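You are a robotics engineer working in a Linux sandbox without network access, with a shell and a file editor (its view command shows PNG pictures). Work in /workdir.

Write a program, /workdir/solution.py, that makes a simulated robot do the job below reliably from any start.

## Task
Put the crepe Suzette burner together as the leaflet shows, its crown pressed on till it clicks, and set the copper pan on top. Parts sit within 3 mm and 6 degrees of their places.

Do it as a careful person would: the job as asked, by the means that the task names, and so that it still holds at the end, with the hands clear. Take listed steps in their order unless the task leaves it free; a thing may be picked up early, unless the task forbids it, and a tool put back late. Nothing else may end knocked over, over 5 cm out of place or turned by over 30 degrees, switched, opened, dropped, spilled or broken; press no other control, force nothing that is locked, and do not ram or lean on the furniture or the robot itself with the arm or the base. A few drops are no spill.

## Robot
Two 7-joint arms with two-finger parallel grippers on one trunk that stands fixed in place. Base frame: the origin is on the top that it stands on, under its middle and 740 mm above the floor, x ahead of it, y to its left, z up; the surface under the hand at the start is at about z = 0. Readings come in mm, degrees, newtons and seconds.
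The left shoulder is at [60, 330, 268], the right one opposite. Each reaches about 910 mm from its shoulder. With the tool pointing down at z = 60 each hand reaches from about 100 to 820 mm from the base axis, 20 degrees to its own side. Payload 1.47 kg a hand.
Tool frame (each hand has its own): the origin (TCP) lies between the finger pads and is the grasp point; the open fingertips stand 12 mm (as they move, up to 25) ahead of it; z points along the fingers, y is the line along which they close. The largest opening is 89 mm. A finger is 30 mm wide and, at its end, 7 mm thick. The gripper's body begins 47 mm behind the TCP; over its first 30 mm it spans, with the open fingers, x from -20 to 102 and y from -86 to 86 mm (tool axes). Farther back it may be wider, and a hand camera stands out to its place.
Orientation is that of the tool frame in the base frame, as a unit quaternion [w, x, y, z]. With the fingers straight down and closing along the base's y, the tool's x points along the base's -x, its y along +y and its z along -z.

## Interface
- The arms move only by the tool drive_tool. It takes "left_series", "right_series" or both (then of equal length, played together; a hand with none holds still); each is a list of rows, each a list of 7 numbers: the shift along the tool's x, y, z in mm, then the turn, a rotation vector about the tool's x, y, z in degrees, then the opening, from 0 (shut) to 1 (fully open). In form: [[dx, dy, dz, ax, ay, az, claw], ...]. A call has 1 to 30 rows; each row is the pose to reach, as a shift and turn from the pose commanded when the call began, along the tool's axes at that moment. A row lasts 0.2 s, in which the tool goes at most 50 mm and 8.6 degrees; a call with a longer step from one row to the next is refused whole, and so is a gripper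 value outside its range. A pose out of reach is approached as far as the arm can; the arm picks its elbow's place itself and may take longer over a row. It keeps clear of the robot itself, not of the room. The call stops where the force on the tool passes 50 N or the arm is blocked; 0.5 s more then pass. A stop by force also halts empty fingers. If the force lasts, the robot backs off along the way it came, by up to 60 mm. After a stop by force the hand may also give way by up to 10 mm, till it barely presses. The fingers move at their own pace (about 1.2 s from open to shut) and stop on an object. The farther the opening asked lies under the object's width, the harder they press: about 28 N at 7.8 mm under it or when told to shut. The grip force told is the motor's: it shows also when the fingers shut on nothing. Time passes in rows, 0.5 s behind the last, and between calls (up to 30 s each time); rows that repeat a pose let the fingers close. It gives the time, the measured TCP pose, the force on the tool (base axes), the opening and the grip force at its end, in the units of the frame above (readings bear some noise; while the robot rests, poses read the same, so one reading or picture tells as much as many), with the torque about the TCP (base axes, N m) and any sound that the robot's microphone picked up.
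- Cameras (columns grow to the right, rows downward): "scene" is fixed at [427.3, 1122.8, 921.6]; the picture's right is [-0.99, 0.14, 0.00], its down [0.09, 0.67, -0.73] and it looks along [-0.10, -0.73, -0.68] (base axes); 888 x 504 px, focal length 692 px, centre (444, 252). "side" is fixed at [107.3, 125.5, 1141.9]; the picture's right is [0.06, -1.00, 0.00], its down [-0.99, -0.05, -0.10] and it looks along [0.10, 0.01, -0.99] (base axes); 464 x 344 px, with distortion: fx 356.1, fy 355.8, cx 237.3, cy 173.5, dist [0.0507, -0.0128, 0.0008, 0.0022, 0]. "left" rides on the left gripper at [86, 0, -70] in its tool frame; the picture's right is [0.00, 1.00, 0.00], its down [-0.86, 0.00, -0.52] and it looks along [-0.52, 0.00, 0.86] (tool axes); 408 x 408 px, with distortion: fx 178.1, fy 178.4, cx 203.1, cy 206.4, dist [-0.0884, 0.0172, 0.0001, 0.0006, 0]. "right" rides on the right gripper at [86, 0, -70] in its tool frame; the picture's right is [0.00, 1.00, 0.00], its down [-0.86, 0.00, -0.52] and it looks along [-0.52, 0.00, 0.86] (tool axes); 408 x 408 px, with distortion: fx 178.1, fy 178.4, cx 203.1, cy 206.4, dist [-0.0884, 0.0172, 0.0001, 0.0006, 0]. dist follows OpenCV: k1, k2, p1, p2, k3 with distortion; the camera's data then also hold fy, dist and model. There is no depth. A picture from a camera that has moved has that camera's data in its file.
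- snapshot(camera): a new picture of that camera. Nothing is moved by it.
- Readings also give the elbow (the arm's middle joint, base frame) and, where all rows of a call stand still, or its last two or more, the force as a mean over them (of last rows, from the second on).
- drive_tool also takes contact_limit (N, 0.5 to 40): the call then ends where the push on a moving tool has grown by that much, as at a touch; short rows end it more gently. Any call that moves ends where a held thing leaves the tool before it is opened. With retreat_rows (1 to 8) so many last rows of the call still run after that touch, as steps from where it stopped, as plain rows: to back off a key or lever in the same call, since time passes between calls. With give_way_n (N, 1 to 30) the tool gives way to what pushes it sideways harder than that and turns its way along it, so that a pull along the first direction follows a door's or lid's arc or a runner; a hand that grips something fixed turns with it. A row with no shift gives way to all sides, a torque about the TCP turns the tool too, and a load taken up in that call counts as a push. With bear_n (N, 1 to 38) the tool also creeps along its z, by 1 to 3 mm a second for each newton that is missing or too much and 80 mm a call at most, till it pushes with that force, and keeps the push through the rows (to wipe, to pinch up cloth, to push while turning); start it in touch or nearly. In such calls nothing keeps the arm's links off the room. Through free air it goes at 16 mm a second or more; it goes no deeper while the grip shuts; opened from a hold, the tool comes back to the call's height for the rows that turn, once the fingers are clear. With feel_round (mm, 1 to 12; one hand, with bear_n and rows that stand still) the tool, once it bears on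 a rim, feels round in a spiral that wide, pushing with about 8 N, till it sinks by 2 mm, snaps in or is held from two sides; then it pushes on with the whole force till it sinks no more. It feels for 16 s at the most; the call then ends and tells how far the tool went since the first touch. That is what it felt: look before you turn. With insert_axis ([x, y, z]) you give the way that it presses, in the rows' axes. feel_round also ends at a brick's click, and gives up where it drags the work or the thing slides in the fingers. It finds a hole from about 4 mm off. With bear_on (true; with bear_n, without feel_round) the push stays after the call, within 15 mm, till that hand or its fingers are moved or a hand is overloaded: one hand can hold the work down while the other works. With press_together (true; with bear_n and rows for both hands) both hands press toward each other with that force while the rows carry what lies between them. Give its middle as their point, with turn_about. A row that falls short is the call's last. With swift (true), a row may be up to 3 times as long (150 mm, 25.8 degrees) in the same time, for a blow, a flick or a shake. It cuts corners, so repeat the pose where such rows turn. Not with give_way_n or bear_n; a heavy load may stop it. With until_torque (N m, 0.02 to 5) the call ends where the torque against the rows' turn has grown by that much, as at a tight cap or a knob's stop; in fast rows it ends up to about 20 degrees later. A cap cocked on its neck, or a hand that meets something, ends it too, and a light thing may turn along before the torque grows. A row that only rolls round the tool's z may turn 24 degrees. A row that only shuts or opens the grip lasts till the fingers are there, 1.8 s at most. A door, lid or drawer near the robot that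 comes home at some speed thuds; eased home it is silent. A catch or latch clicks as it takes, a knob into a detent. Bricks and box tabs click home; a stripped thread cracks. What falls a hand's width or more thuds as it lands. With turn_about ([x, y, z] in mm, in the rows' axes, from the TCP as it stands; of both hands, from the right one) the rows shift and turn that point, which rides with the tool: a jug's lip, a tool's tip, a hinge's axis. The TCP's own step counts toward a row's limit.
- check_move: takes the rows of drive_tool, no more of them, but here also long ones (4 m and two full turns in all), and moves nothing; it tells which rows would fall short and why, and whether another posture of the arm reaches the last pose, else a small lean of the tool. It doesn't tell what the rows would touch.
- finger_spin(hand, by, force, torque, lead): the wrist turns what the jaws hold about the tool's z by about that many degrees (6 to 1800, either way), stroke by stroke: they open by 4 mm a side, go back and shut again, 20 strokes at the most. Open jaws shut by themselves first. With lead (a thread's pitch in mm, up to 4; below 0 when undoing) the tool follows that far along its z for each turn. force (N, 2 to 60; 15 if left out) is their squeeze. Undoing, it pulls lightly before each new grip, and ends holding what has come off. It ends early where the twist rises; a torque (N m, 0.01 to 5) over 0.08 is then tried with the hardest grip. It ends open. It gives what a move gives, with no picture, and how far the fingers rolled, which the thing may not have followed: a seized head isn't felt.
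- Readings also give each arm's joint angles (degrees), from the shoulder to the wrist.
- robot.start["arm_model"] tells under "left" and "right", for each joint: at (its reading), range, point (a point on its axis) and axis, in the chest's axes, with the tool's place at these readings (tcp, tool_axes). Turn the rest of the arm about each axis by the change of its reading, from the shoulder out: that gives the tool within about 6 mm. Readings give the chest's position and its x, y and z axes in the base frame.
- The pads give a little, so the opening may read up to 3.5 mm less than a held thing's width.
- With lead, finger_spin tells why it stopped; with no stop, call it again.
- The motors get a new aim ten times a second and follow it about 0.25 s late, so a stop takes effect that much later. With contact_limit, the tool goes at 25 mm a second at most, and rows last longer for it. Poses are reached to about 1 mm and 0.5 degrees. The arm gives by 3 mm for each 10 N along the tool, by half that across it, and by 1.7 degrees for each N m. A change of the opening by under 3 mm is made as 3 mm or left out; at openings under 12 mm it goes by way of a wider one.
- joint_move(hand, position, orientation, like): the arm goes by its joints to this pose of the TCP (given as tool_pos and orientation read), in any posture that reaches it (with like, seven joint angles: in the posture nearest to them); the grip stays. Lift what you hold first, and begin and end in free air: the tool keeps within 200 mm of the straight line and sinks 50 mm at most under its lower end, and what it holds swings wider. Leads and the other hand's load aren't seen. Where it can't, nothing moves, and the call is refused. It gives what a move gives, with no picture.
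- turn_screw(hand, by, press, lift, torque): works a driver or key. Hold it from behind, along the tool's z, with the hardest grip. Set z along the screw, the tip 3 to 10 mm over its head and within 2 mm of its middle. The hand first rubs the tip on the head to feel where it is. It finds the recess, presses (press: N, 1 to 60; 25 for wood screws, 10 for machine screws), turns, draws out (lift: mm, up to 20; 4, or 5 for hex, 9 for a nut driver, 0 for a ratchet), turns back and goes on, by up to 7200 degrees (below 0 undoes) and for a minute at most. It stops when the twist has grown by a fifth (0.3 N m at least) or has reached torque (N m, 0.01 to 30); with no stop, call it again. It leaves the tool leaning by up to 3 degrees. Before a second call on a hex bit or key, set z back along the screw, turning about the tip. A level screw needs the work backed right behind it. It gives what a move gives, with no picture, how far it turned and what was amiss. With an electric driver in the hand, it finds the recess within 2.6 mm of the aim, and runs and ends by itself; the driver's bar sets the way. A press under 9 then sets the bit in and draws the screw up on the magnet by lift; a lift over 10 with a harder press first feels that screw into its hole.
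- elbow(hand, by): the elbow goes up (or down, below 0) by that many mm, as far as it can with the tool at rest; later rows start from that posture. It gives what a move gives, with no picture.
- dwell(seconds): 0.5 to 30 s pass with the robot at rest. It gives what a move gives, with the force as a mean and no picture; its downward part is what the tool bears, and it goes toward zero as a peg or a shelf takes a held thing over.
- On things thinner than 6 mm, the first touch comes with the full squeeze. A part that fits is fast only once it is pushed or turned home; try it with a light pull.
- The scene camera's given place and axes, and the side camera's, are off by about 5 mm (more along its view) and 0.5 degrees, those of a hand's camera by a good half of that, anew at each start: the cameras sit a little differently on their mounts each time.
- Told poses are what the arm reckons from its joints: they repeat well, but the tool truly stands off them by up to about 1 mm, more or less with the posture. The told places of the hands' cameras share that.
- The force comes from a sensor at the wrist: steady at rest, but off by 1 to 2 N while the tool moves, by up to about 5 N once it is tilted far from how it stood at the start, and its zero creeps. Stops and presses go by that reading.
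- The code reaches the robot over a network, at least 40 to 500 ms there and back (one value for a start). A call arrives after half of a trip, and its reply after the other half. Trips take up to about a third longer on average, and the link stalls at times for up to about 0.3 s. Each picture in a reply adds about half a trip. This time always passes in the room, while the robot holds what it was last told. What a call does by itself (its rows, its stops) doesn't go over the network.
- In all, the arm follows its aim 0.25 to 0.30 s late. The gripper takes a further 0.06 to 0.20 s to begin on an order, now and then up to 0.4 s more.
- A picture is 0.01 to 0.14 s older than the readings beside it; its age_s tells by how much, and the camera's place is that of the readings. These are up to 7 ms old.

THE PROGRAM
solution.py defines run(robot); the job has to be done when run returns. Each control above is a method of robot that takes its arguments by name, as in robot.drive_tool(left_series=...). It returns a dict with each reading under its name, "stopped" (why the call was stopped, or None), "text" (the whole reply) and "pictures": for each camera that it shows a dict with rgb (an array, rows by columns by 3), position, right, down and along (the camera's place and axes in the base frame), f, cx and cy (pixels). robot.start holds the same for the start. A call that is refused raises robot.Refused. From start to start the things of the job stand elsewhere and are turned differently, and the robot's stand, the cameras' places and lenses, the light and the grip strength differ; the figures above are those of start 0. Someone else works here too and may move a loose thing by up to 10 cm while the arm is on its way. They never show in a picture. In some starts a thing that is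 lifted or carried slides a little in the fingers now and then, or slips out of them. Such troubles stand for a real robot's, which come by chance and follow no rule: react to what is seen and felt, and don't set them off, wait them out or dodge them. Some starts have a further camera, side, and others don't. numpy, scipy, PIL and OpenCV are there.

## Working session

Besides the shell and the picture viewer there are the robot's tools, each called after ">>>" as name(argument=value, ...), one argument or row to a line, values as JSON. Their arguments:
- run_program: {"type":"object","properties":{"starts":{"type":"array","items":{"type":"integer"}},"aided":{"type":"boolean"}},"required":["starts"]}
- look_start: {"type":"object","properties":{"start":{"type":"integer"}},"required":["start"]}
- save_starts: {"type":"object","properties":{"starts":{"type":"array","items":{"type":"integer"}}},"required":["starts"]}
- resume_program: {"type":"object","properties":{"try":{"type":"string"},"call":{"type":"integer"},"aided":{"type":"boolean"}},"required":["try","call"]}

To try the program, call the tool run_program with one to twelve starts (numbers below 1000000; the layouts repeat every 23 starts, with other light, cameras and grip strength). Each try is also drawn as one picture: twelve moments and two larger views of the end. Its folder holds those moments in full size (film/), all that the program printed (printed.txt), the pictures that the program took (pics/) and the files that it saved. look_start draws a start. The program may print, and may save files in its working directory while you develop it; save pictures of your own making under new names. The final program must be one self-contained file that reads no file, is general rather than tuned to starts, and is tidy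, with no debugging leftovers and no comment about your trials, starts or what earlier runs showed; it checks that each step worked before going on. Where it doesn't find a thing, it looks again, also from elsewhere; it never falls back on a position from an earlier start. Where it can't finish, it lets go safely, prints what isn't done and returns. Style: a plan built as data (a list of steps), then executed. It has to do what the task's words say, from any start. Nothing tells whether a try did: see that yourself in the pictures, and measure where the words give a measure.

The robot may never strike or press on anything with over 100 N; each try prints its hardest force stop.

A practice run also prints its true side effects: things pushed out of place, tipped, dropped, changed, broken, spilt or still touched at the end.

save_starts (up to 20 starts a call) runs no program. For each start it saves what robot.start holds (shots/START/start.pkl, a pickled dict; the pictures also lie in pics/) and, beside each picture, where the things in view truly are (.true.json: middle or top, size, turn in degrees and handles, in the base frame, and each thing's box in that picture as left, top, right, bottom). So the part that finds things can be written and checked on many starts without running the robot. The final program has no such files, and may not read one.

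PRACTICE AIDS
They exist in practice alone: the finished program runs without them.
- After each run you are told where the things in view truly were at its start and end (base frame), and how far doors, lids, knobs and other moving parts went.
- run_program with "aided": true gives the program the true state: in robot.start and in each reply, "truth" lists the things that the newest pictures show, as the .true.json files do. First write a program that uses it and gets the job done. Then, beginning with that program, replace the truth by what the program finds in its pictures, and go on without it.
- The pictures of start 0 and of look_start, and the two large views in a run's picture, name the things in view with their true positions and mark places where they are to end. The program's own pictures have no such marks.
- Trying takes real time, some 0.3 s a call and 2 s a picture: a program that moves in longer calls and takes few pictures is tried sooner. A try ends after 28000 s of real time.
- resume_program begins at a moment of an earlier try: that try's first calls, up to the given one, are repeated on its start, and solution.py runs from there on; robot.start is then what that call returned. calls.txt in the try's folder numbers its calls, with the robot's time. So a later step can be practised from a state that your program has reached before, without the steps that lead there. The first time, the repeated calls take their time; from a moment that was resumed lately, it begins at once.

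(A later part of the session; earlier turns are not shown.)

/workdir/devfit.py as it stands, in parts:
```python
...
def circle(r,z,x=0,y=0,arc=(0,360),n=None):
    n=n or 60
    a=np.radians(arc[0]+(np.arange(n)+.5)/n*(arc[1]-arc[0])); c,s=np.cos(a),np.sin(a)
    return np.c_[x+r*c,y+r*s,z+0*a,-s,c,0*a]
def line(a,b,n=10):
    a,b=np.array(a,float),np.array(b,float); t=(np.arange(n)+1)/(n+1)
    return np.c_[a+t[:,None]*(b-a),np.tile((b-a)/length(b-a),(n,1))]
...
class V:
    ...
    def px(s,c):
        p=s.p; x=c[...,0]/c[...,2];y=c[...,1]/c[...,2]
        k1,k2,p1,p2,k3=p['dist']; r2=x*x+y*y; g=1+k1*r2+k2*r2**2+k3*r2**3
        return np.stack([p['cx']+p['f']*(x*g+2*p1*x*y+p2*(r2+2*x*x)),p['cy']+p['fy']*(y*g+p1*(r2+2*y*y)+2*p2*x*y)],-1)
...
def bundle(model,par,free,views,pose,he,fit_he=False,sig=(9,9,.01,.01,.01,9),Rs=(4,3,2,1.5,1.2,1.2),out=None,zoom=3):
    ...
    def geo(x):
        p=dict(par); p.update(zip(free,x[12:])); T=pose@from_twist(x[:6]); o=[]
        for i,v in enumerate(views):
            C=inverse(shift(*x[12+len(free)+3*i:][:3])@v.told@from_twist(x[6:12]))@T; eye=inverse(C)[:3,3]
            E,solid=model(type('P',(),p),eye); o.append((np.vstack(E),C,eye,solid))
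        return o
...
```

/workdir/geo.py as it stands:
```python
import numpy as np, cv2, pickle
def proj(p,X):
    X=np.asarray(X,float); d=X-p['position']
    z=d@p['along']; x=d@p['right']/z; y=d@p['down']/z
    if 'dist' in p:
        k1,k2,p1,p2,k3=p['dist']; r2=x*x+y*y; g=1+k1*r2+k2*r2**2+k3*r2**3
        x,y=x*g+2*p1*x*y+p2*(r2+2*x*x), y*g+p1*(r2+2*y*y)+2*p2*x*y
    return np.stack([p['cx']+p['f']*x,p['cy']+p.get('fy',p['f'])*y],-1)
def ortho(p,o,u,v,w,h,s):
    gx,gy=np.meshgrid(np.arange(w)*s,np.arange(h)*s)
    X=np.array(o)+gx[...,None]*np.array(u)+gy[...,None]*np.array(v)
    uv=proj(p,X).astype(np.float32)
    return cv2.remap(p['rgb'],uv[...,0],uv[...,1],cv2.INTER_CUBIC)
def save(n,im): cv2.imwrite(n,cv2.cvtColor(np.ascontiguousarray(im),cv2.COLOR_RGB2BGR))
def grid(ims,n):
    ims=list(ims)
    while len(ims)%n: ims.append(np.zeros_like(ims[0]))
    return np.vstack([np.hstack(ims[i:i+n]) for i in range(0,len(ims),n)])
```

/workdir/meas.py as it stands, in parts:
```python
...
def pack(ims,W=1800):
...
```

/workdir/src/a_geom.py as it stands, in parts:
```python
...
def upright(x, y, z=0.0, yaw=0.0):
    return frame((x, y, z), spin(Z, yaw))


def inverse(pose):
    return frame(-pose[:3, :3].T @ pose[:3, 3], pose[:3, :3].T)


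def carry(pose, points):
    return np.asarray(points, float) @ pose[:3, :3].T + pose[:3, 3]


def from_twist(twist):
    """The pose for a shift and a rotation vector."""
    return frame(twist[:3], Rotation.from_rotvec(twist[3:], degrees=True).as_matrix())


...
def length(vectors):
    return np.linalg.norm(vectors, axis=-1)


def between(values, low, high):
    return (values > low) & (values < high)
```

>>> run_program(
  starts=[10,11,17],
  aided=true,
)

```text
start 10: the program ran to its end; ended at 137 s after 81 calls; force stops 0; side effects: none; picture: runs/007_start10/film.png
truly, at the start (base frame, mm): burner base middle [404.0, 157.0, 36.0], turned -54.0 degrees; fuel cup middle [232.0, 235.0, 18.0], turned 68.0 degrees; wick block middle [403.0, 645.0, 27.0], turned -116.0 degrees; flame regulator middle [491.0, 439.0, 8.0], turned -160.0 degrees; copper wind guard middle [179.0, -31.0, 42.0], turned -146.0 degrees; pan support middle [278.0, 384.0, 29.0], turned -85.0 degrees; pan support middle [323.0, 388.0, 29.0], turned -85.0 degrees; pan support middle [367.0, 392.0, 29.0], turned -85.0 degrees; copper pan middle [358.0, -331.0, 22.0], turned -75.0 degrees; burner crown middle [250.0, 492.0, 7.0], turned 33.0 degrees; slotted block middle [323.0, 386.0, 8.0], turned -85.0 degrees; leaflet middle [674.0, 159.0, 133.0], turned -89.0 degrees
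truly, at the end (base frame, mm): burner base middle [345.0, 85.0, 36.0], turned -55.0 degrees; fuel cup middle [232.0, 235.0, 18.0], turned 68.0 degrees; wick block middle [403.0, 645.0, 27.0], turned -116.0 degrees; flame regulator middle [491.0, 439.0, 8.0], turned -160.0 degrees; copper wind guard middle [179.0, -31.0, 42.0], turned -146.0 degrees; pan support middle [278.0, 384.0, 29.0], turned -85.0 degrees; pan support middle [323.0, 388.0, 29.0], turned -85.0 degrees; pan support middle [367.0, 392.0, 29.0], turned -85.0 degrees; copper pan middle [358.0, -331.0, 22.0], turned -75.0 degrees; burner crown middle [250.0, 492.0, 7.0], turned 33.0 degrees; slotted block middle [323.0, 386.0, 8.0], turned -85.0 degrees; leaflet middle [674.0, 159.0, 133.0], turned -89.0 degrees
 -0.  2.  0.  0. -0. -0.] [ 44. -15.  -0. 136.  -0.  59.  24.] 2.2s None
jm [412. 271. 209.] [411.9, 270.4, 209.4] dq [-0. -0.  0.  0.  0. -0. -0.] [  9. -21.   0. 141.   0.  60. -11.] 3.3s None
jm [456. 138. 200.] [455.8, 139.3, 199.9] dq [-2. -0.  1.  0.  0. -0. -0.] [ 26.  -4.   0. 126.   0.  58.   6.] 2.9s None
jm [386. 107. 200.] [386.1, 107.5, 199.5] dq [-0. -0.  0.  0. -0. -0.  0.] [ 34. -12.   0. 135.   0.  58. 104.] 3.1s None
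jm [439.  77. 214.] [439.2, 76.9, 214.2] dq [-1.  0.  2. -0.  0.  0. -0.] [ 34.  -2.  -0. 121.  -0.  60. 104.] 1.4s None
jm [422. 207. 200.] [422.3, 206.6, 200.3] dq [ 3.  0. -3. -0. -1.  0.  1.] [ 19. -15.  -0. 137.  -0.  58. -91.] 5.6s None
jm [482. 196. 214.] [482.2, 196.1, 213.7] dq [ 3.  0. -3.  0. -0. -0.  0.] [ 18.  -4.  -0. 124.  -0.  60. -92.] 1.4s None
jm [441. 144. 200.] [440.9, 143.7, 199.8] dq [ 1.  0. -2. -0.  0.  0. -0.] [ 25.  27.  -0.  87.   3. 106.   4.] 3.6s None
jm [521. 178. 200.] [520.7, 177.0, 199.9] dq [ 0.  0. -0. -0. -0.  0. -0.] [ 10.  32.   2.  78.  12. 103.  22.] 1.5s None
jm [200 650 300] [199.5, 649.9, 300.0] dq [-0. -0. -0.  0.  0. -0. -0.] [-66. -25.   0. 129.   0.  76.  -6.] 2.8s None
jm [373. 113. 200.] [372.3, 113.6, 199.4] dq [-1. -0.  2.  0. -1. -0.  0.] [ 55.  15.   0. 103.  -0.  62.  -0.] 3.7s None
jm [355.  87. 200.] [354.1, 86.6, 200.2] dq [-3. -0.  3. -0. -1.  0.  0.] [ 55.   9.  -0. 111.   0.  60.  -0.] 1.4s None
jm [394. 143. 278.] [393.8, 143.1, 277.8] dq [-3.  0.  4. -0. -2.  0.  1.] [55. 20. -0. 82.  0. 77. -0.] 1.7s None
jm [476.  68. 209.] [475.9, 67.4, 209.7] dq [-1. -0.  1.  0. -0. -0.  0.] [ 44.  21.   0.  92.  -0.  66. -11.] 2.0s None
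jm [296. 194. 209.] [296.7, 193.0, 209.3] dq [-1. -0.  1.  0. -1. -0.  0.] [66. 21.  0. 93. -0. 66. 11.] 3.0s None
jm [436. 202. 200.] [436.3, 201.9, 199.9] dq [ 0.  0. -0. -0.  0.  0. -0.] [55. 39.  0. 67. -0. 75. -0.] 2.3s None
jm [447. 127. 200.] [447.1, 126.7, 199.7] dq [-3.  0.  4.  0. -2.  0.  1.] [ 50.  26.   0.  86.  -0.  67. -95.] 3.1s None
jm [490. 170. 214.] [490.3, 169.8, 213.5] dq [-2.  0.  3. -0. -2.  0.  1.] [ 49.  41.   0.  60.  -0.  78. -96.] 1.7s None
jm [361. 187. 200.] [360.6, 187.3, 200.1] dq [-0. -0. -0.  0. -0. -0. -0.] [60. 26.  0. 87. -0. 67. 95.] 5.5s None
jm [387. 242. 214.] [386.2, 242.9, 213.4] dq [-0.  0.  1. -1. -0.  0.  0.] [60. 41.  0. 61. -0. 78. 95.] 1.7s None
no ik [np.float64(426.2817745265052), np.float64(188.82167187670566), 200]
no ik [np.float64(414.3510645163032), np.float64(275.31320881060253), 200]

start 11: the program ran to its end; ended at 136 s after 81 calls; force stops 0; side effects: none; picture: runs/007_start11/film.png
truly, at the start (base frame, mm): burner base middle [364.0, 155.0, 36.0], turned 93.0 degrees; fuel cup middle [122.0, 134.0, 18.0], turned -29.0 degrees; wick block middle [163.0, 482.0, 27.0], turned -89.0 degrees; flame regulator middle [207.0, 239.0, 8.0], turned 179.0 degrees; copper wind guard middle [180.0, -46.0, 42.0], turned -112.0 degrees; pan support middle [349.0, 325.0, 29.0], turned -90.0 degrees; pan support middle [394.0, 325.0, 29.0], turned -90.0 degrees; pan support middle [439.0, 325.0, 29.0], turned -90.0 degrees; copper pan middle [326.0, -387.0, 22.0], turned -177.0 degrees; burner crown middle [364.0, 424.0, 7.0], turned 37.0 degrees; slotted block middle [394.0, 323.0, 8.0], turned -90.0 degrees; leaflet middle [602.0, 19.0, 133.0], turned -87.0 degrees; bag of sugar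 middle [657.0, 620.0, 69.0], turned -100.0 degrees
truly, at the end (base frame, mm): burner base middle [364.0, 155.0, 36.0], turned 93.0 degrees; fuel cup middle [122.0, 134.0, 18.0], turned -29.0 degrees; wick block middle [163.0, 482.0, 27.0], turned -89.0 degrees; flame regulator middle [207.0, 239.0, 8.0], turned 179.0 degrees; copper wind guard middle [180.0, -46.0, 42.0], turned -112.0 degrees; pan support middle [349.0, 325.0, 29.0], turned -90.0 degrees; pan support middle [394.0, 325.0, 29.0], turned -90.0 degrees; pan support middle [439.0, 325.0, 29.0], turned -90.0 degrees; copper pan middle [326.0, -387.0, 22.0], turned -177.0 degrees; burner crown middle [364.0, 424.0, 7.0], turned 37.0 degrees; slotted block middle [394.0, 323.0, 8.0], turned -90.0 degrees; leaflet middle [611.0, 22.0, 133.0], turned -90.0 degrees
dq [-2.  0.  2. -0.  1.  0. -0.] [ 49. -21.  -0. 141.  -0.  60.  29.] 2.1s None
jm [372. 269. 209.] [372.3, 268.2, 209.9] dq [ 0.  0. -0. -0.  0.  0.  0.] [ 11. -29.   0. 147.  -0.  62.  -9.] 3.4s None
jm [416. 136. 200.] [415.6, 135.7, 199.7] dq [-2.  0.  2.  0.  0. -0.  0.] [ 29. -10.  -0. 133.  -0.  57.   9.] 2.4s None
jm [346. 105. 200.] [345.4, 105.5, 200.1] dq [-0. -0.  0.  0. -0. -0.  0.] [ 38. -19.  -0. 141.  -0.  58. 108.] 3.1s None
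jm [399.  75. 214.] [398.8, 75.6, 213.8] dq [-2.  0.  1. -0.  0.  0. -0.] [ 37.  -8.  -0. 128.  -0.  60. 107.] 1.4s None
jm [382. 205. 200.] [382.1, 204.4, 199.8] dq [ 1. -0. -1.  0. -0. -0.  0.] [ 21. -22.  -0. 144.  -0.  59. -89.] 5.7s None
jm [442. 194. 214.] [442.7, 194.0, 213.8] dq [ 2.  0. -2. -0. -0.  0.  0.] [ 20. -11.  -0. 131.  -0.  60. -90.] 1.5s None
jm [401. 142. 200.] [400.9, 141.4, 199.5] dq [ 1.  0. -1. -0.  0.  0. -0.] [ 21.  20.   6.  98.   3. 102.   7.] 3.8s None
jm [481. 176. 200.] [480.6, 175.3, 199.7] dq [-1. -0.  1.  0. -0. -0. -0.] [15. 24. -2. 90. 14. 98. 20.] 1.4s None
jm [200 650 300] [201.1, 650.1, 300.0] dq [ 0.  0. -0. -0. -0.  0.  0.] [-66. -25.   0. 129.   0.  76.  -6.] 3.4s None
jm [333. 111. 200.] [332.9, 111.3, 200.0] dq [-0.  0.  0. -0. -0.  0.  0.] [ 58.  11.  -0. 108.   0.  61.   3.] 3.8s None
jm [315.  85. 200.] [314.8, 84.7, 199.7] dq [-2.  0.  2. -0. -0. -0.  0.] [ 58.   5.   0. 116.  -0.  59.   3.] 1.4s None
jm [354. 141. 278.] [354.1, 140.8, 277.1] dq [-2.  0.  3. -0. -1.  0.  1.] [58. 15.  0. 89. -0. 75.  3.] 1.7s None
jm [436.  66. 209.] [435.5, 66.1, 209.6] dq [ 1.  0. -1. -0.  0.  0. -0.] [ 46.  15.   0. 101.  -0.  64.  -9.] 2.0s None
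jm [256. 192. 209.] [255.1, 192.3, 209.6] dq [-1.  0.  2. -0. -1.  0.  1.] [69. 18. -0. 98.  0. 65. 14.] 2.2s None
jm [396. 200. 200.] [396.3, 199.8, 200.1] dq [ 0.  0. -1. -0.  1.  0. -0.] [58. 33.  0. 76. -0. 71.  3.] 2.2s None
jm [407. 125. 200.] [406.6, 125.0, 199.9] dq [-2.  0.  3. -0. -1.  0.  1.] [ 53.  21.  -0.  94.   0.  65. -92.] 3.0s None
jm [450. 168. 214.] [450.1, 168.2, 213.6] dq [-2.  0.  2. -0. -1.  0.  1.] [ 52.  34.  -0.  73.   0.  74. -93.] 1.6s None
jm [321. 185. 200.] [320.9, 185.2, 199.4] dq [ 1.  0. -1.  0.  0. -0. -0.] [63. 22.  0. 93. -0. 65. 98.] 5.7s None
jm [347. 240. 214.] [346.2, 240.4, 213.4] dq [-0. -0.  0.  0. -0. -0.  0.] [63. 35. -0. 70.  0. 75. 98.] 1.7s None
no ik [np.float64(386.2817745265052), np.float64(186.82167187670566), 200]
no ik [np.float64(374.3510645163032), np.float64(273.31320881060253), 200]

start 17: the program ran to its end; ended at 109 s after 81 calls; force stops 0; side effects: none; picture: runs/007_start17/film.png
truly, at the start (base frame, mm): burner base middle [375.0, 144.0, 36.0], turned -11.0 degrees; fuel cup middle [196.0, 268.0, 18.0], turned 87.0 degrees; wick block middle [143.0, 559.0, 27.0], turned 11.0 degrees; flame regulator middle [392.0, 302.0, 8.0], turned 98.0 degrees; copper wind guard middle [186.0, 56.0, 42.0], turned -100.0 degrees; pan support middle [369.0, 506.0, 29.0], turned -121.0 degrees; pan support middle [407.0, 483.0, 29.0], turned -121.0 degrees; pan support middle [445.0, 459.0, 29.0], turned -121.0 degrees; copper pan middle [403.0, -290.0, 22.0], turned -79.0 degrees; burner crown middle [224.0, 457.0, 7.0], turned 32.0 degrees; leaflet middle [658.0, 163.0, 133.0], turned -90.0 degrees; slotted block middle [406.0, 481.0, 8.0], turned -121.0 degrees
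truly, at the end (base frame, mm): burner base middle [375.0, 144.0, 36.0], turned -11.0 degrees; fuel cup middle [196.0, 268.0, 18.0], turned 87.0 degrees; wick block middle [143.0, 559.0, 27.0], turned 11.0 degrees; flame regulator middle [392.0, 302.0, 8.0], turned 98.0 degrees; copper wind guard middle [186.0, 56.0, 42.0], turned -100.0 degrees; pan support middle [369.0, 506.0, 29.0], turned -121.0 degrees; pan support middle [407.0, 483.0, 29.0], turned -121.0 degrees; pan support middle [445.0, 459.0, 29.0], turned -121.0 degrees; copper pan middle [403.0, -290.0, 22.0], turned -79.0 degrees; burner crown middle [224.0, 457.0, 7.0], turned 32.0 degrees; leaflet middle [658.0, 163.0, 133.0], turned -90.0 degrees; slotted block middle [406.0, 481.0, 8.0], turned -121.0 degrees
.  0.  2. -0.  1. -0. -1.] [ 48. -18.   0. 138.  -0.  60.  28.] 1.4s None
jm [383. 258. 209.] [382.1, 258.4, 209.2] dq [-0. -0.  0.  0.  0. -0. -0.] [ 13. -26.  -0. 145.  -0.  61.  -7.] 1.9s None
jm [427. 125. 200.] [427.0, 123.7, 200.0] dq [ 0.  0.  0. -1. -0.  0.  0.] [ 29.  -8.  -0. 130.  -0.  58.   9.] 1.6s None
jm [357.  94. 200.] [356.5, 94.8, 199.8] dq [-0. -0.  0.  0.  0. -0.  0.] [ 38. -16.  -0. 138.  -0.  58. 108.] 2.8s None
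jm [410.  64. 214.] [410.2, 64.5, 214.0] dq [-2.  0.  2. -0.  0.  0. -0.] [ 37.  -5.  -0. 125.  -0.  60. 107.] 1.1s None
jm [393. 194. 200.] [393.4, 193.2, 199.6] dq [ 3.  0. -2.  0. -1. -0.  1.] [ 22. -19.   0. 141.   0.  58. -88.] 4.9s None
jm [453. 183. 214.] [453.6, 183.0, 214.3] dq [ 4.  0. -3. -0. -0.  0.  0.] [ 21.  -9.  -0. 129.  -0.  60. -89.] 1.1s None
jm [412. 131. 200.] [411.5, 130.9, 200.2] dq [-2. -0.  2.  0. -1.  0.  1.] [ 31.  23.  -5.  93.   6. 104.   5.] 3.0s None
jm [492. 165. 200.] [491.7, 164.9, 200.0] dq [-0. -0.  0.  0. -0. -0. -0.] [ 16.  27.  -3.  86.  14. 100.  21.] 1.3s None
jm [200 650 300] [199.6, 649.9, 299.7] dq [-0.  0. -0. -0. -0.  0. -0.] [-66. -25.   0. 129.   0.  76.  -6.] 2.6s None
jm [344. 100. 200.] [344.1, 100.6, 200.0] dq [ 1.  0. -1. -0.  0.  0.  0.] [ 57.  10.   0. 109.  -0.  61.   2.] 3.5s None
jm [326.  74. 200.] [325.9, 73.9, 199.7] dq [-1.  0.  1.  0. -0. -0.  0.] [ 57.   4.   0. 117.  -0.  59.   2.] 1.0s None
jm [365. 130. 278.] [365.0, 130.6, 277.5] dq [-1.  0.  2. -0. -0.  0.  0.] [56. 15.  0. 90. -0. 75.  1.] 1.4s None
jm [447.  55. 209.] [446.7, 54.9, 209.6] dq [ 2.  0. -2. -0.  1.  0. -0.] [ 45.  15.   0. 101.  -0.  64. -10.] 1.4s None
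jm [267. 181. 209.] [267.6, 180.8, 210.1] dq [-2.  0.  2. -0. -1.  0.  1.] [68. 16.  0. 99.  0. 64. 13.] 2.4s None
jm [407. 189. 200.] [405.9, 189.2, 199.5] dq [ 0. -0.  0.  0. -0. -0.  0.] [56. 32. -0. 78.  0. 70.  1.] 2.3s None
jm [418. 114. 200.] [417.9, 114.1, 200.6] dq [-2.  0.  2.  0. -1. -0.  1.] [ 51.  20.  -0.  95.   0.  65. -94.] 2.7s None
jm [461. 157. 214.] [461.5, 157.4, 214.2] dq [-3.  0.  4. -0. -2.  0.  1.] [ 51.  33.   0.  73.  -0.  73. -94.] 1.3s None
jm [332. 174. 200.] [331.4, 174.5, 200.4] dq [ 1. -0. -2.  0.  1. -0. -0.] [62. 21.  0. 94. -0. 65. 97.] 4.8s None
jm [358. 229. 214.] [357.5, 229.5, 213.6] dq [ 0.  0. -0. -0.  0.  0. -0.] [62. 34. -0. 72.  0. 74. 97.] 1.3s None
no ik [np.float64(397.2817745265052), np.float64(175.82167187670566), 200]
no ik [np.float64(385.3510645163032), np.float64(262.31320881060253), 200]
```

```bash
cd /workdir
python3 - <<'E'
import re
s=open('devfit.py').read()
s=s.replace("p=s.p; x=c[...,0]/c[...,2];y=c[...,1]/c[...,2]","p=s.p; x=c[...,0]/c[...,2];y=c[...,1]/c[...,2]")
s=s.replace("            E,solid=model(type('P',(),p),eye);","            C=np.diag([1+p.get('df',0)/178]*2+[1,1])@C\n            E,solid=model(type('P',(),p),eye);")
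open('devfit.py','w').write(s)
E
cat > fit2.py <<'E'
from fit1 import *
import glob
def base2(p,eye):
    E=[circle(p.R,p.h0,n=100),circle(p.R1,p.h1,n=100),circle(p.r3,p.h3,n=60),circle(p.ro,p.hr),circle(p.ri,p.hr),circle(p.ro,p.h3),circle(p.Rb,0,n=100)]
    for s in(1,-1):
        for y in (p.y0,p.y1):
            E+=[line((s*p.wb,y,p.h1),(s*p.wt,y,p.ht),14)]
        E+=[line((s*p.wt,p.y0,p.ht),(s*p.wt,p.y1,p.ht),6),line((s*p.wn,p.y0,p.hn),(s*p.wn,p.y1,p.hn),6),line((s*p.wb,p.y0,p.h1),(s*p.wb,p.y1,p.h1),6)]
    for y in (p.y0,p.y1): E+=[line((-p.wn,y,p.hn),(p.wn,y,p.hn),4),line((-p.wb,y,p.h1),(p.wb,y,p.h1),6)]
    def solid(x,y,z):
        r=np.hypot(x,y)
        return (z<np.interp(r,[p.r3-.3,55,55.1,p.R1-.3,p.R-.3,p.R-.2],[p.h3,22,p.h1,p.h1,p.h0,0])-.2)|(between(r,p.ri+.3,p.ro-.3)&(z<p.hr-.2))|(between(y,p.y0+.2,p.y1-.2)&(z<np.interp(abs(x),[p.wn,p.wt-2,p.wt,p.wb],[p.hn,p.ht,p.ht,p.h1])-.3)&(abs(x)<p.wb-.2))
    return E,solid
if __name__=='__main__':
  out=[]
  for r,T in (('007_start11',upright(364,155,0,93)),('007_start17',upright(375,144,0,-11))):
    for h in('left','right'):
        vs=[V(pickle.load(open(f,'rb'))) for f in sorted(glob.glob(f'runs/{r}/{h}*.pkl'))]
        par=dict(R=85,h0=12,R1=80,h1=18,r3=53,h3=25,ro=31,ri=27,hr=33,y0=-73,y1=-60,wb=14,wt=9,wn=4.5,hn=67,ht=72,Rb=85,df=0)
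        o=[]
        bundle(base2,par,'R h0 R1 h1 ro ri hr y0 y1 ht df'+(' Rb h3 r3 hn wb wt wn' if h=='left' else ''),vs,T,np.zeros(6),True,out=o,sig=(9,9,.7,.01,.01,9),Rs=(5,4,3,2,1.5,1.2,1.2),zoom=2.5)
        if h=='left': out+=[o[0],o[2],o[3]]
  save('v/a.png',pack(out))
E
time python3 fit2.py
```

```text
base2 pose [365.53 155.24   1.82] 94.25 he [-1.19, -1.06, 0.93, -0.37, 1.4, 0.22] rms 0.89
   {'R': 85.21, 'h0': 9.56, 'R1': 85.2, 'h1': 9.58, 'ro': 29.68, 'ri': 29.74, 'hr': 30.63, 'y0': -71.02, 'y1': -56.28, 'ht': 69.14, 'df': -1.68, 'Rb': 86.02, 'h3': 23.69, 'r3': 54.07, 'hn': 61.59, 'wb': 14.9, 'wt': 8.61, 'wn': 5.66}
base2 pose [3.6300e+02 1.5615e+02 2.0000e-02] 93.55 he [0.13, -0.47, -1.36, -0.04, -0.08, 0.01] rms 0.56
   {'R': 84.26, 'h0': 12.98, 'R1': 84.25, 'h1': 13.02, 'ro': 30.87, 'ri': 27.13, 'hr': 33.53, 'y0': -69.46, 'y1': -55.19, 'ht': 74.71, 'df': 0.9}
base2 pose [375.23 143.54   1.6 ] -10.65 he [2.17, -3.48, 3.24, -1.44, 0.18, -0.24] rms 0.86
   {'R': 82.56, 'h0': 13.26, 'R1': 82.56, 'h1': 13.26, 'ro': 29.22, 'ri': 29.27, 'hr': 31.63, 'y0': -71.9, 'y1': -56.4, 'ht': 68.56, 'df': -2.34, 'Rb': 86.63, 'h3': 21.81, 'r3': 55.09, 'hn': 69.35, 'wb': 13.64, 'wt': 8.06, 'wn': 7.21}
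base2 pose [ 3.7632e+02  1.4373e+02 -4.0000e-02] -10.78 he [0.04, 1.73, -2.21, 0.08, -0.11, -0.03] rms 0.58
   {'R': 84.2, 'h0': 13.11, 'R1': 84.18, 'h1': 13.16, 'ro': 30.91, 'ri': 27.14, 'hr': 33.41, 'y0': -69.07, 'y1': -54.17, 'ht': 75.76, 'df': 0.8}
real	1m41.650s
user	2m2.644s
sys	0m0.412s
```

View /workdir/v/a.png

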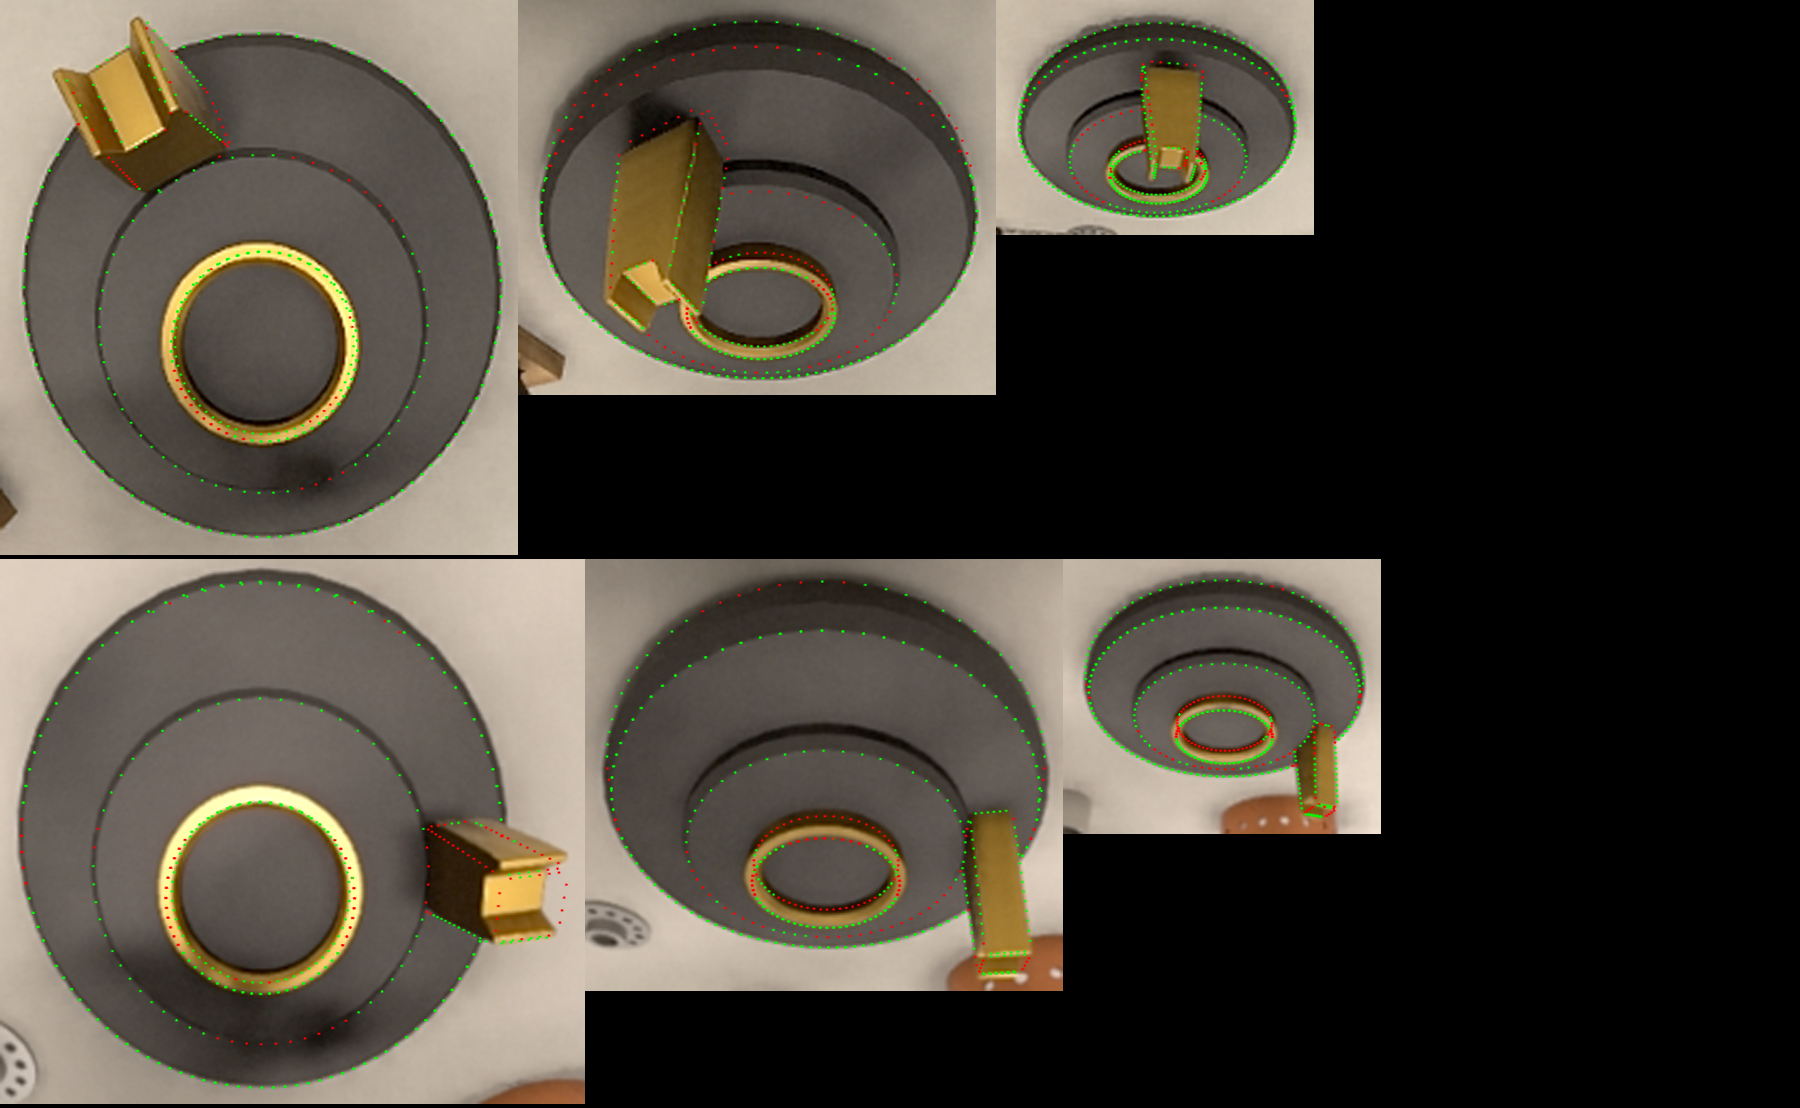

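```bash
cd /workdir; cat > hough.py <<'E'
from fit1 import *
def rz(views,T,he,rr,zr,solid=None,st=.25):
    r,z=np.meshgrid(np.arange(*rr,st),np.arange(zr[1],zr[0],-st)); acc=np.zeros(r.shape); 
    for v in views:
        C=inverse(v.told@from_twist(he))@T; eye=inverse(C)[:3,3]; az=np.arctan2(eye[1],eye[0])
        s=0
        for a in az+np.radians(np.arange(-70,71,7)):
            P=np.stack([r*np.cos(a),r*np.sin(a),z],-1); uv=v.px(carry(C,P)); t=v.px(carry(C,P+[-.1*np.sin(a),.1*np.cos(a),0]))-uv; n=t[...,::-1]*[1,-1]/length(t)[...,None]
            q=(uv*2+.5).astype(np.float32); J=cv2.remap(v.J,q[...,0],q[...,1],cv2.INTER_LINEAR)
            e=np.sqrt(np.maximum(0,J[...,0]*n[...,0]**2+2*J[...,1]*n[...,0]*n[...,1]+J[...,2]*n[...,1]**2)); s=s+e
        s=np.log(s/21+1); acc+=s-cv2.GaussianBlur(s,(0,0),5)
    acc/=len(views)
    from scipy.ndimage import maximum_filter
    pk=(acc==maximum_filter(acc,9))&(acc>.1)
    print(sorted([(round(float(acc[i,j]),2),float(r[i,j]),float(z[i,j])) for i,j in zip(*np.nonzero(pk))],reverse=True)[:14])
    return cv2.resize(cv2.applyColorMap(np.uint8(np.clip(acc*400+60,0,255)),cv2.COLORMAP_INFERNO)[...,::-1],None,fx=3,fy=3)
if __name__=='__main__':
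    r='006_start10'; he=np.array([0.05,1.84,-3.6,0.09,0.04,0.02])
    a=rz([V(L(r,f'base{k}')) for k in range(8)],upright(404.24,156.31),he,(15,92),(-4,42))
    save('v/a.png',a)
E
python3 hough.py
```

```text
[(0.67, 84.0, 12.5), (0.64, 31.0, 32.5), (0.54, 27.0, 32.75), (0.48, 81.25, 19.75), (0.48, 52.75, 24.25), (0.44, 78.75, 25.25), (0.44, 74.75, 34.75), (0.44, 73.5, 37.5), (0.43, 32.0, 26.0), (0.42, 56.75, 18.75), (0.41, 55.75, 22.0), (0.41, 55.25, 15.75), (0.4, 76.5, 31.5), (0.39, 72.25, 40.75)]
```

View /workdir/v/a.png

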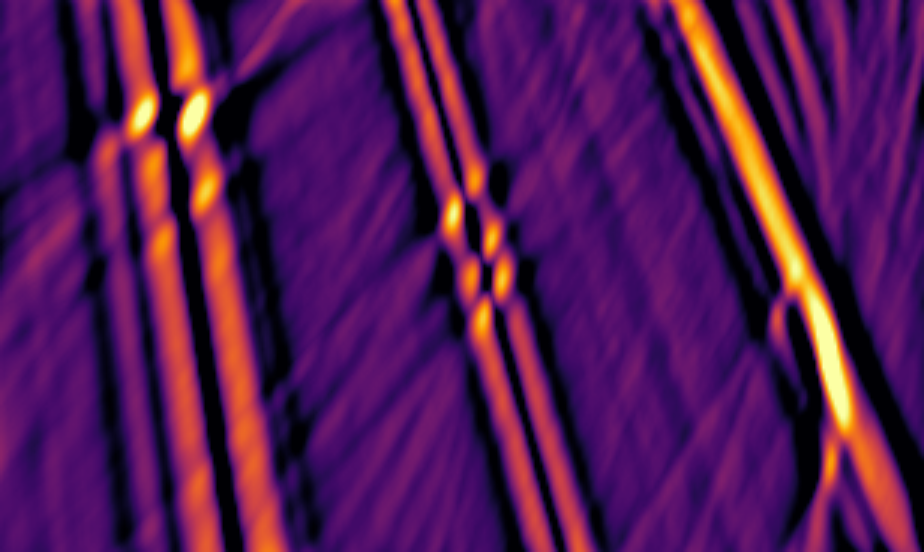

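```bash
cd /workdir; cat > fit2.py <<'E'
from fit1 import *
import glob
def base2(p,eye):
    E=[circle(p.R,p.h0,n=100),circle(p.R1,p.h1,n=100),circle(p.r3,p.h3,n=60),circle(p.ro,p.hr),circle(p.ri,p.hr),circle(p.ro,p.h3),circle(p.Rb,p.hb,n=100),circle(p.r2,p.h1)]
    for s in(1,-1):
        for y in (p.y0,p.y1):
            E+=[line((s*p.wb,y,p.h1),(s*p.wt,y,p.ht),14)]
        E+=[line((s*p.wt,p.y0,p.ht),(s*p.wt,p.y1,p.ht),6),line((s*p.wn,p.y0,p.hn),(s*p.wn,p.y1,p.hn),6),line((s*p.wb,p.y0,p.h1),(s*p.wb,p.y1,p.h1),6)]
    for y in (p.y0,p.y1): E+=[line((-p.wn,y,p.hn),(p.wn,y,p.hn),4),line((-p.wb,y,p.h1),(p.wb,y,p.h1),6)]
    def solid(x,y,z):
        r=np.hypot(x,y)
        return (z>p.hb)&(z<np.interp(r,[p.r3-.3,54.7,54.8,p.R1-.3,p.R-.3,p.R-.2],[p.h3,22,p.h1,p.h1,p.h0,0])-.2)|(between(r,p.ri+.3,p.ro-.3)&(z<p.hr-.2))|(between(y,p.y0+.2,p.y1-.2)&(z<np.interp(abs(x),[p.wn,p.wt-2,p.wt,p.wb],[p.hn,p.ht,p.ht,p.h1])-.3)&(abs(x)<p.wb-.2))
    return E,solid
par=dict(R=85,h0=10,R1=80,h1=16,r2=55,r3=53,h3=24,ro=31,ri=27,hr=32.3,y0=-72,y1=-58,wb=14,wt=9,wn=4.5,hn=66,ht=72,Rb=85,hb=3.5,df=0)
if __name__=='__main__':
  out=[];HE={}
  for r,T,hs in (('006_start10',upright(404,157,0,-54),['base']),('007_start11',upright(364,155,0,93),['left','right']),('007_start17',upright(375,144,0,-11),['left','right'])):
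    for h in hs:
        vs=[V(pickle.load(open(f,'rb'))) for f in sorted(glob.glob(f'runs/{r}/{h}*.pkl'))]
        o=[]
        he,T1=bundle(base2,par,'',vs,T,np.zeros(6),True,sig=(9,9,.01,.01,.01,9),Rs=(5,4,3,2,1.5))
        if h!='right': he,_=bundle(base2,par,' '.join(k for k in par if h=='left' or k not in('df','R')),vs,T1,he,True,out=o,sig=(9,9,.01,.01,.01,9),Rs=(1.5,1.2,1.2),zoom=2.5); out+=[o[0],o[-1]]
        else: bundle(base2,par,'df',vs,T1,he,True,sig=(9,9,.7,.01,.01,9),Rs=(1.2,1.2))
  save('v/a.png',pack(out))
E
time python3 fit2.py
```

```text
base2 pose [404.34 156.33   0.  ] -53.88 he [0.08, 1.42, -4.12, -0.06, 0.04, 0.02] rms 0.76
   {}
base2 pose [404.24 156.32   0.  ] -53.95 he [-0.04, 1.71, -5.85, -0.15, 0.04, 0.09] rms 0.52
   {'h0': 11.92, 'R1': 80.91, 'h1': 15.93, 'r2': 56.14, 'r3': 53.51, 'h3': 24.28, 'ro': 31.31, 'ri': 27.36, 'hr': 32.25, 'y0': -59.12, 'y1': -57.98, 'wb': 14.47, 'wt': 9.54, 'wn': 4.6, 'hn': 66.09, 'ht': 71.17, 'Rb': 84.82, 'hb': 1.86}
base2 pose [365.78 155.47  -0.  ] 93.17 he [4.01, 0.94, 2.0, 0.2, 0.31, -0.05] rms 0.94
   {}
base2 pose [365.68 155.53  -0.  ] 93.39 he [4.56, 0.71, 0.08, 0.01, 0.19, -0.11] rms 0.64
   {'R': 84.72, 'h0': 11.84, 'R1': 80.75, 'h1': 15.9, 'r2': 56.21, 'r3': 53.3, 'h3': 23.9, 'ro': 31.0, 'ri': 27.41, 'hr': 32.07, 'y0': -71.99, 'y1': -57.35, 'wb': 13.38, 'wt': 9.42, 'wn': 4.46, 'hn': 65.26, 'ht': 71.87, 'Rb': 84.61, 'hb': 1.6, 'df': 0.47}
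base2 pose [363.01 156.21   0.  ] 93.37 he [0.26, -0.64, 0.88, 0.1, -0.1, -0.01] rms 0.9
   {}
base2 pose [3.6299e+02 1.5618e+02 1.0000e-02] 93.46 he [0.2, -0.68, -0.41, 0.08, -0.09, -0.0] rms 0.76
   {'df': 1.14}
base2 pose [376.04 143.31  -0.  ] -11.04 he [2.41, 0.39, 4.38, -0.36, 0.16, -0.3] rms 1.04
   {}
base2 pose [375.84 143.4   -0.  ] -10.78 he [2.55, 0.36, 3.2, -0.58, 0.14, -0.32] rms 0.66
   {'R': 84.63, 'h0': 11.85, 'R1': 80.69, 'h1': 16.31, 'r2': 56.06, 'r3': 53.26, 'h3': 24.27, 'ro': 31.1, 'ri': 27.22, 'hr': 32.35, 'y0': -69.74, 'y1': -56.26, 'wb': 14.13, 'wt': 9.36, 'wn': 4.52, 'hn': 65.14, 'ht': 72.92, 'Rb': 84.39, 'hb': 1.86, 'df': 0.72}
base2 pose [376.31 143.8   -0.  ] -10.78 he [-0.06, 1.67, -0.2, 0.23, -0.1, -0.02] rms 0.92
   {}
base2 pose [376.31 143.76  -0.  ] -10.73 he [-0.07, 1.52, -0.82, 0.18, -0.09, -0.03] rms 0.77
   {'df': 0.49}
real	1m51.868s
user	2m19.795s
sys	0m0.376s
```

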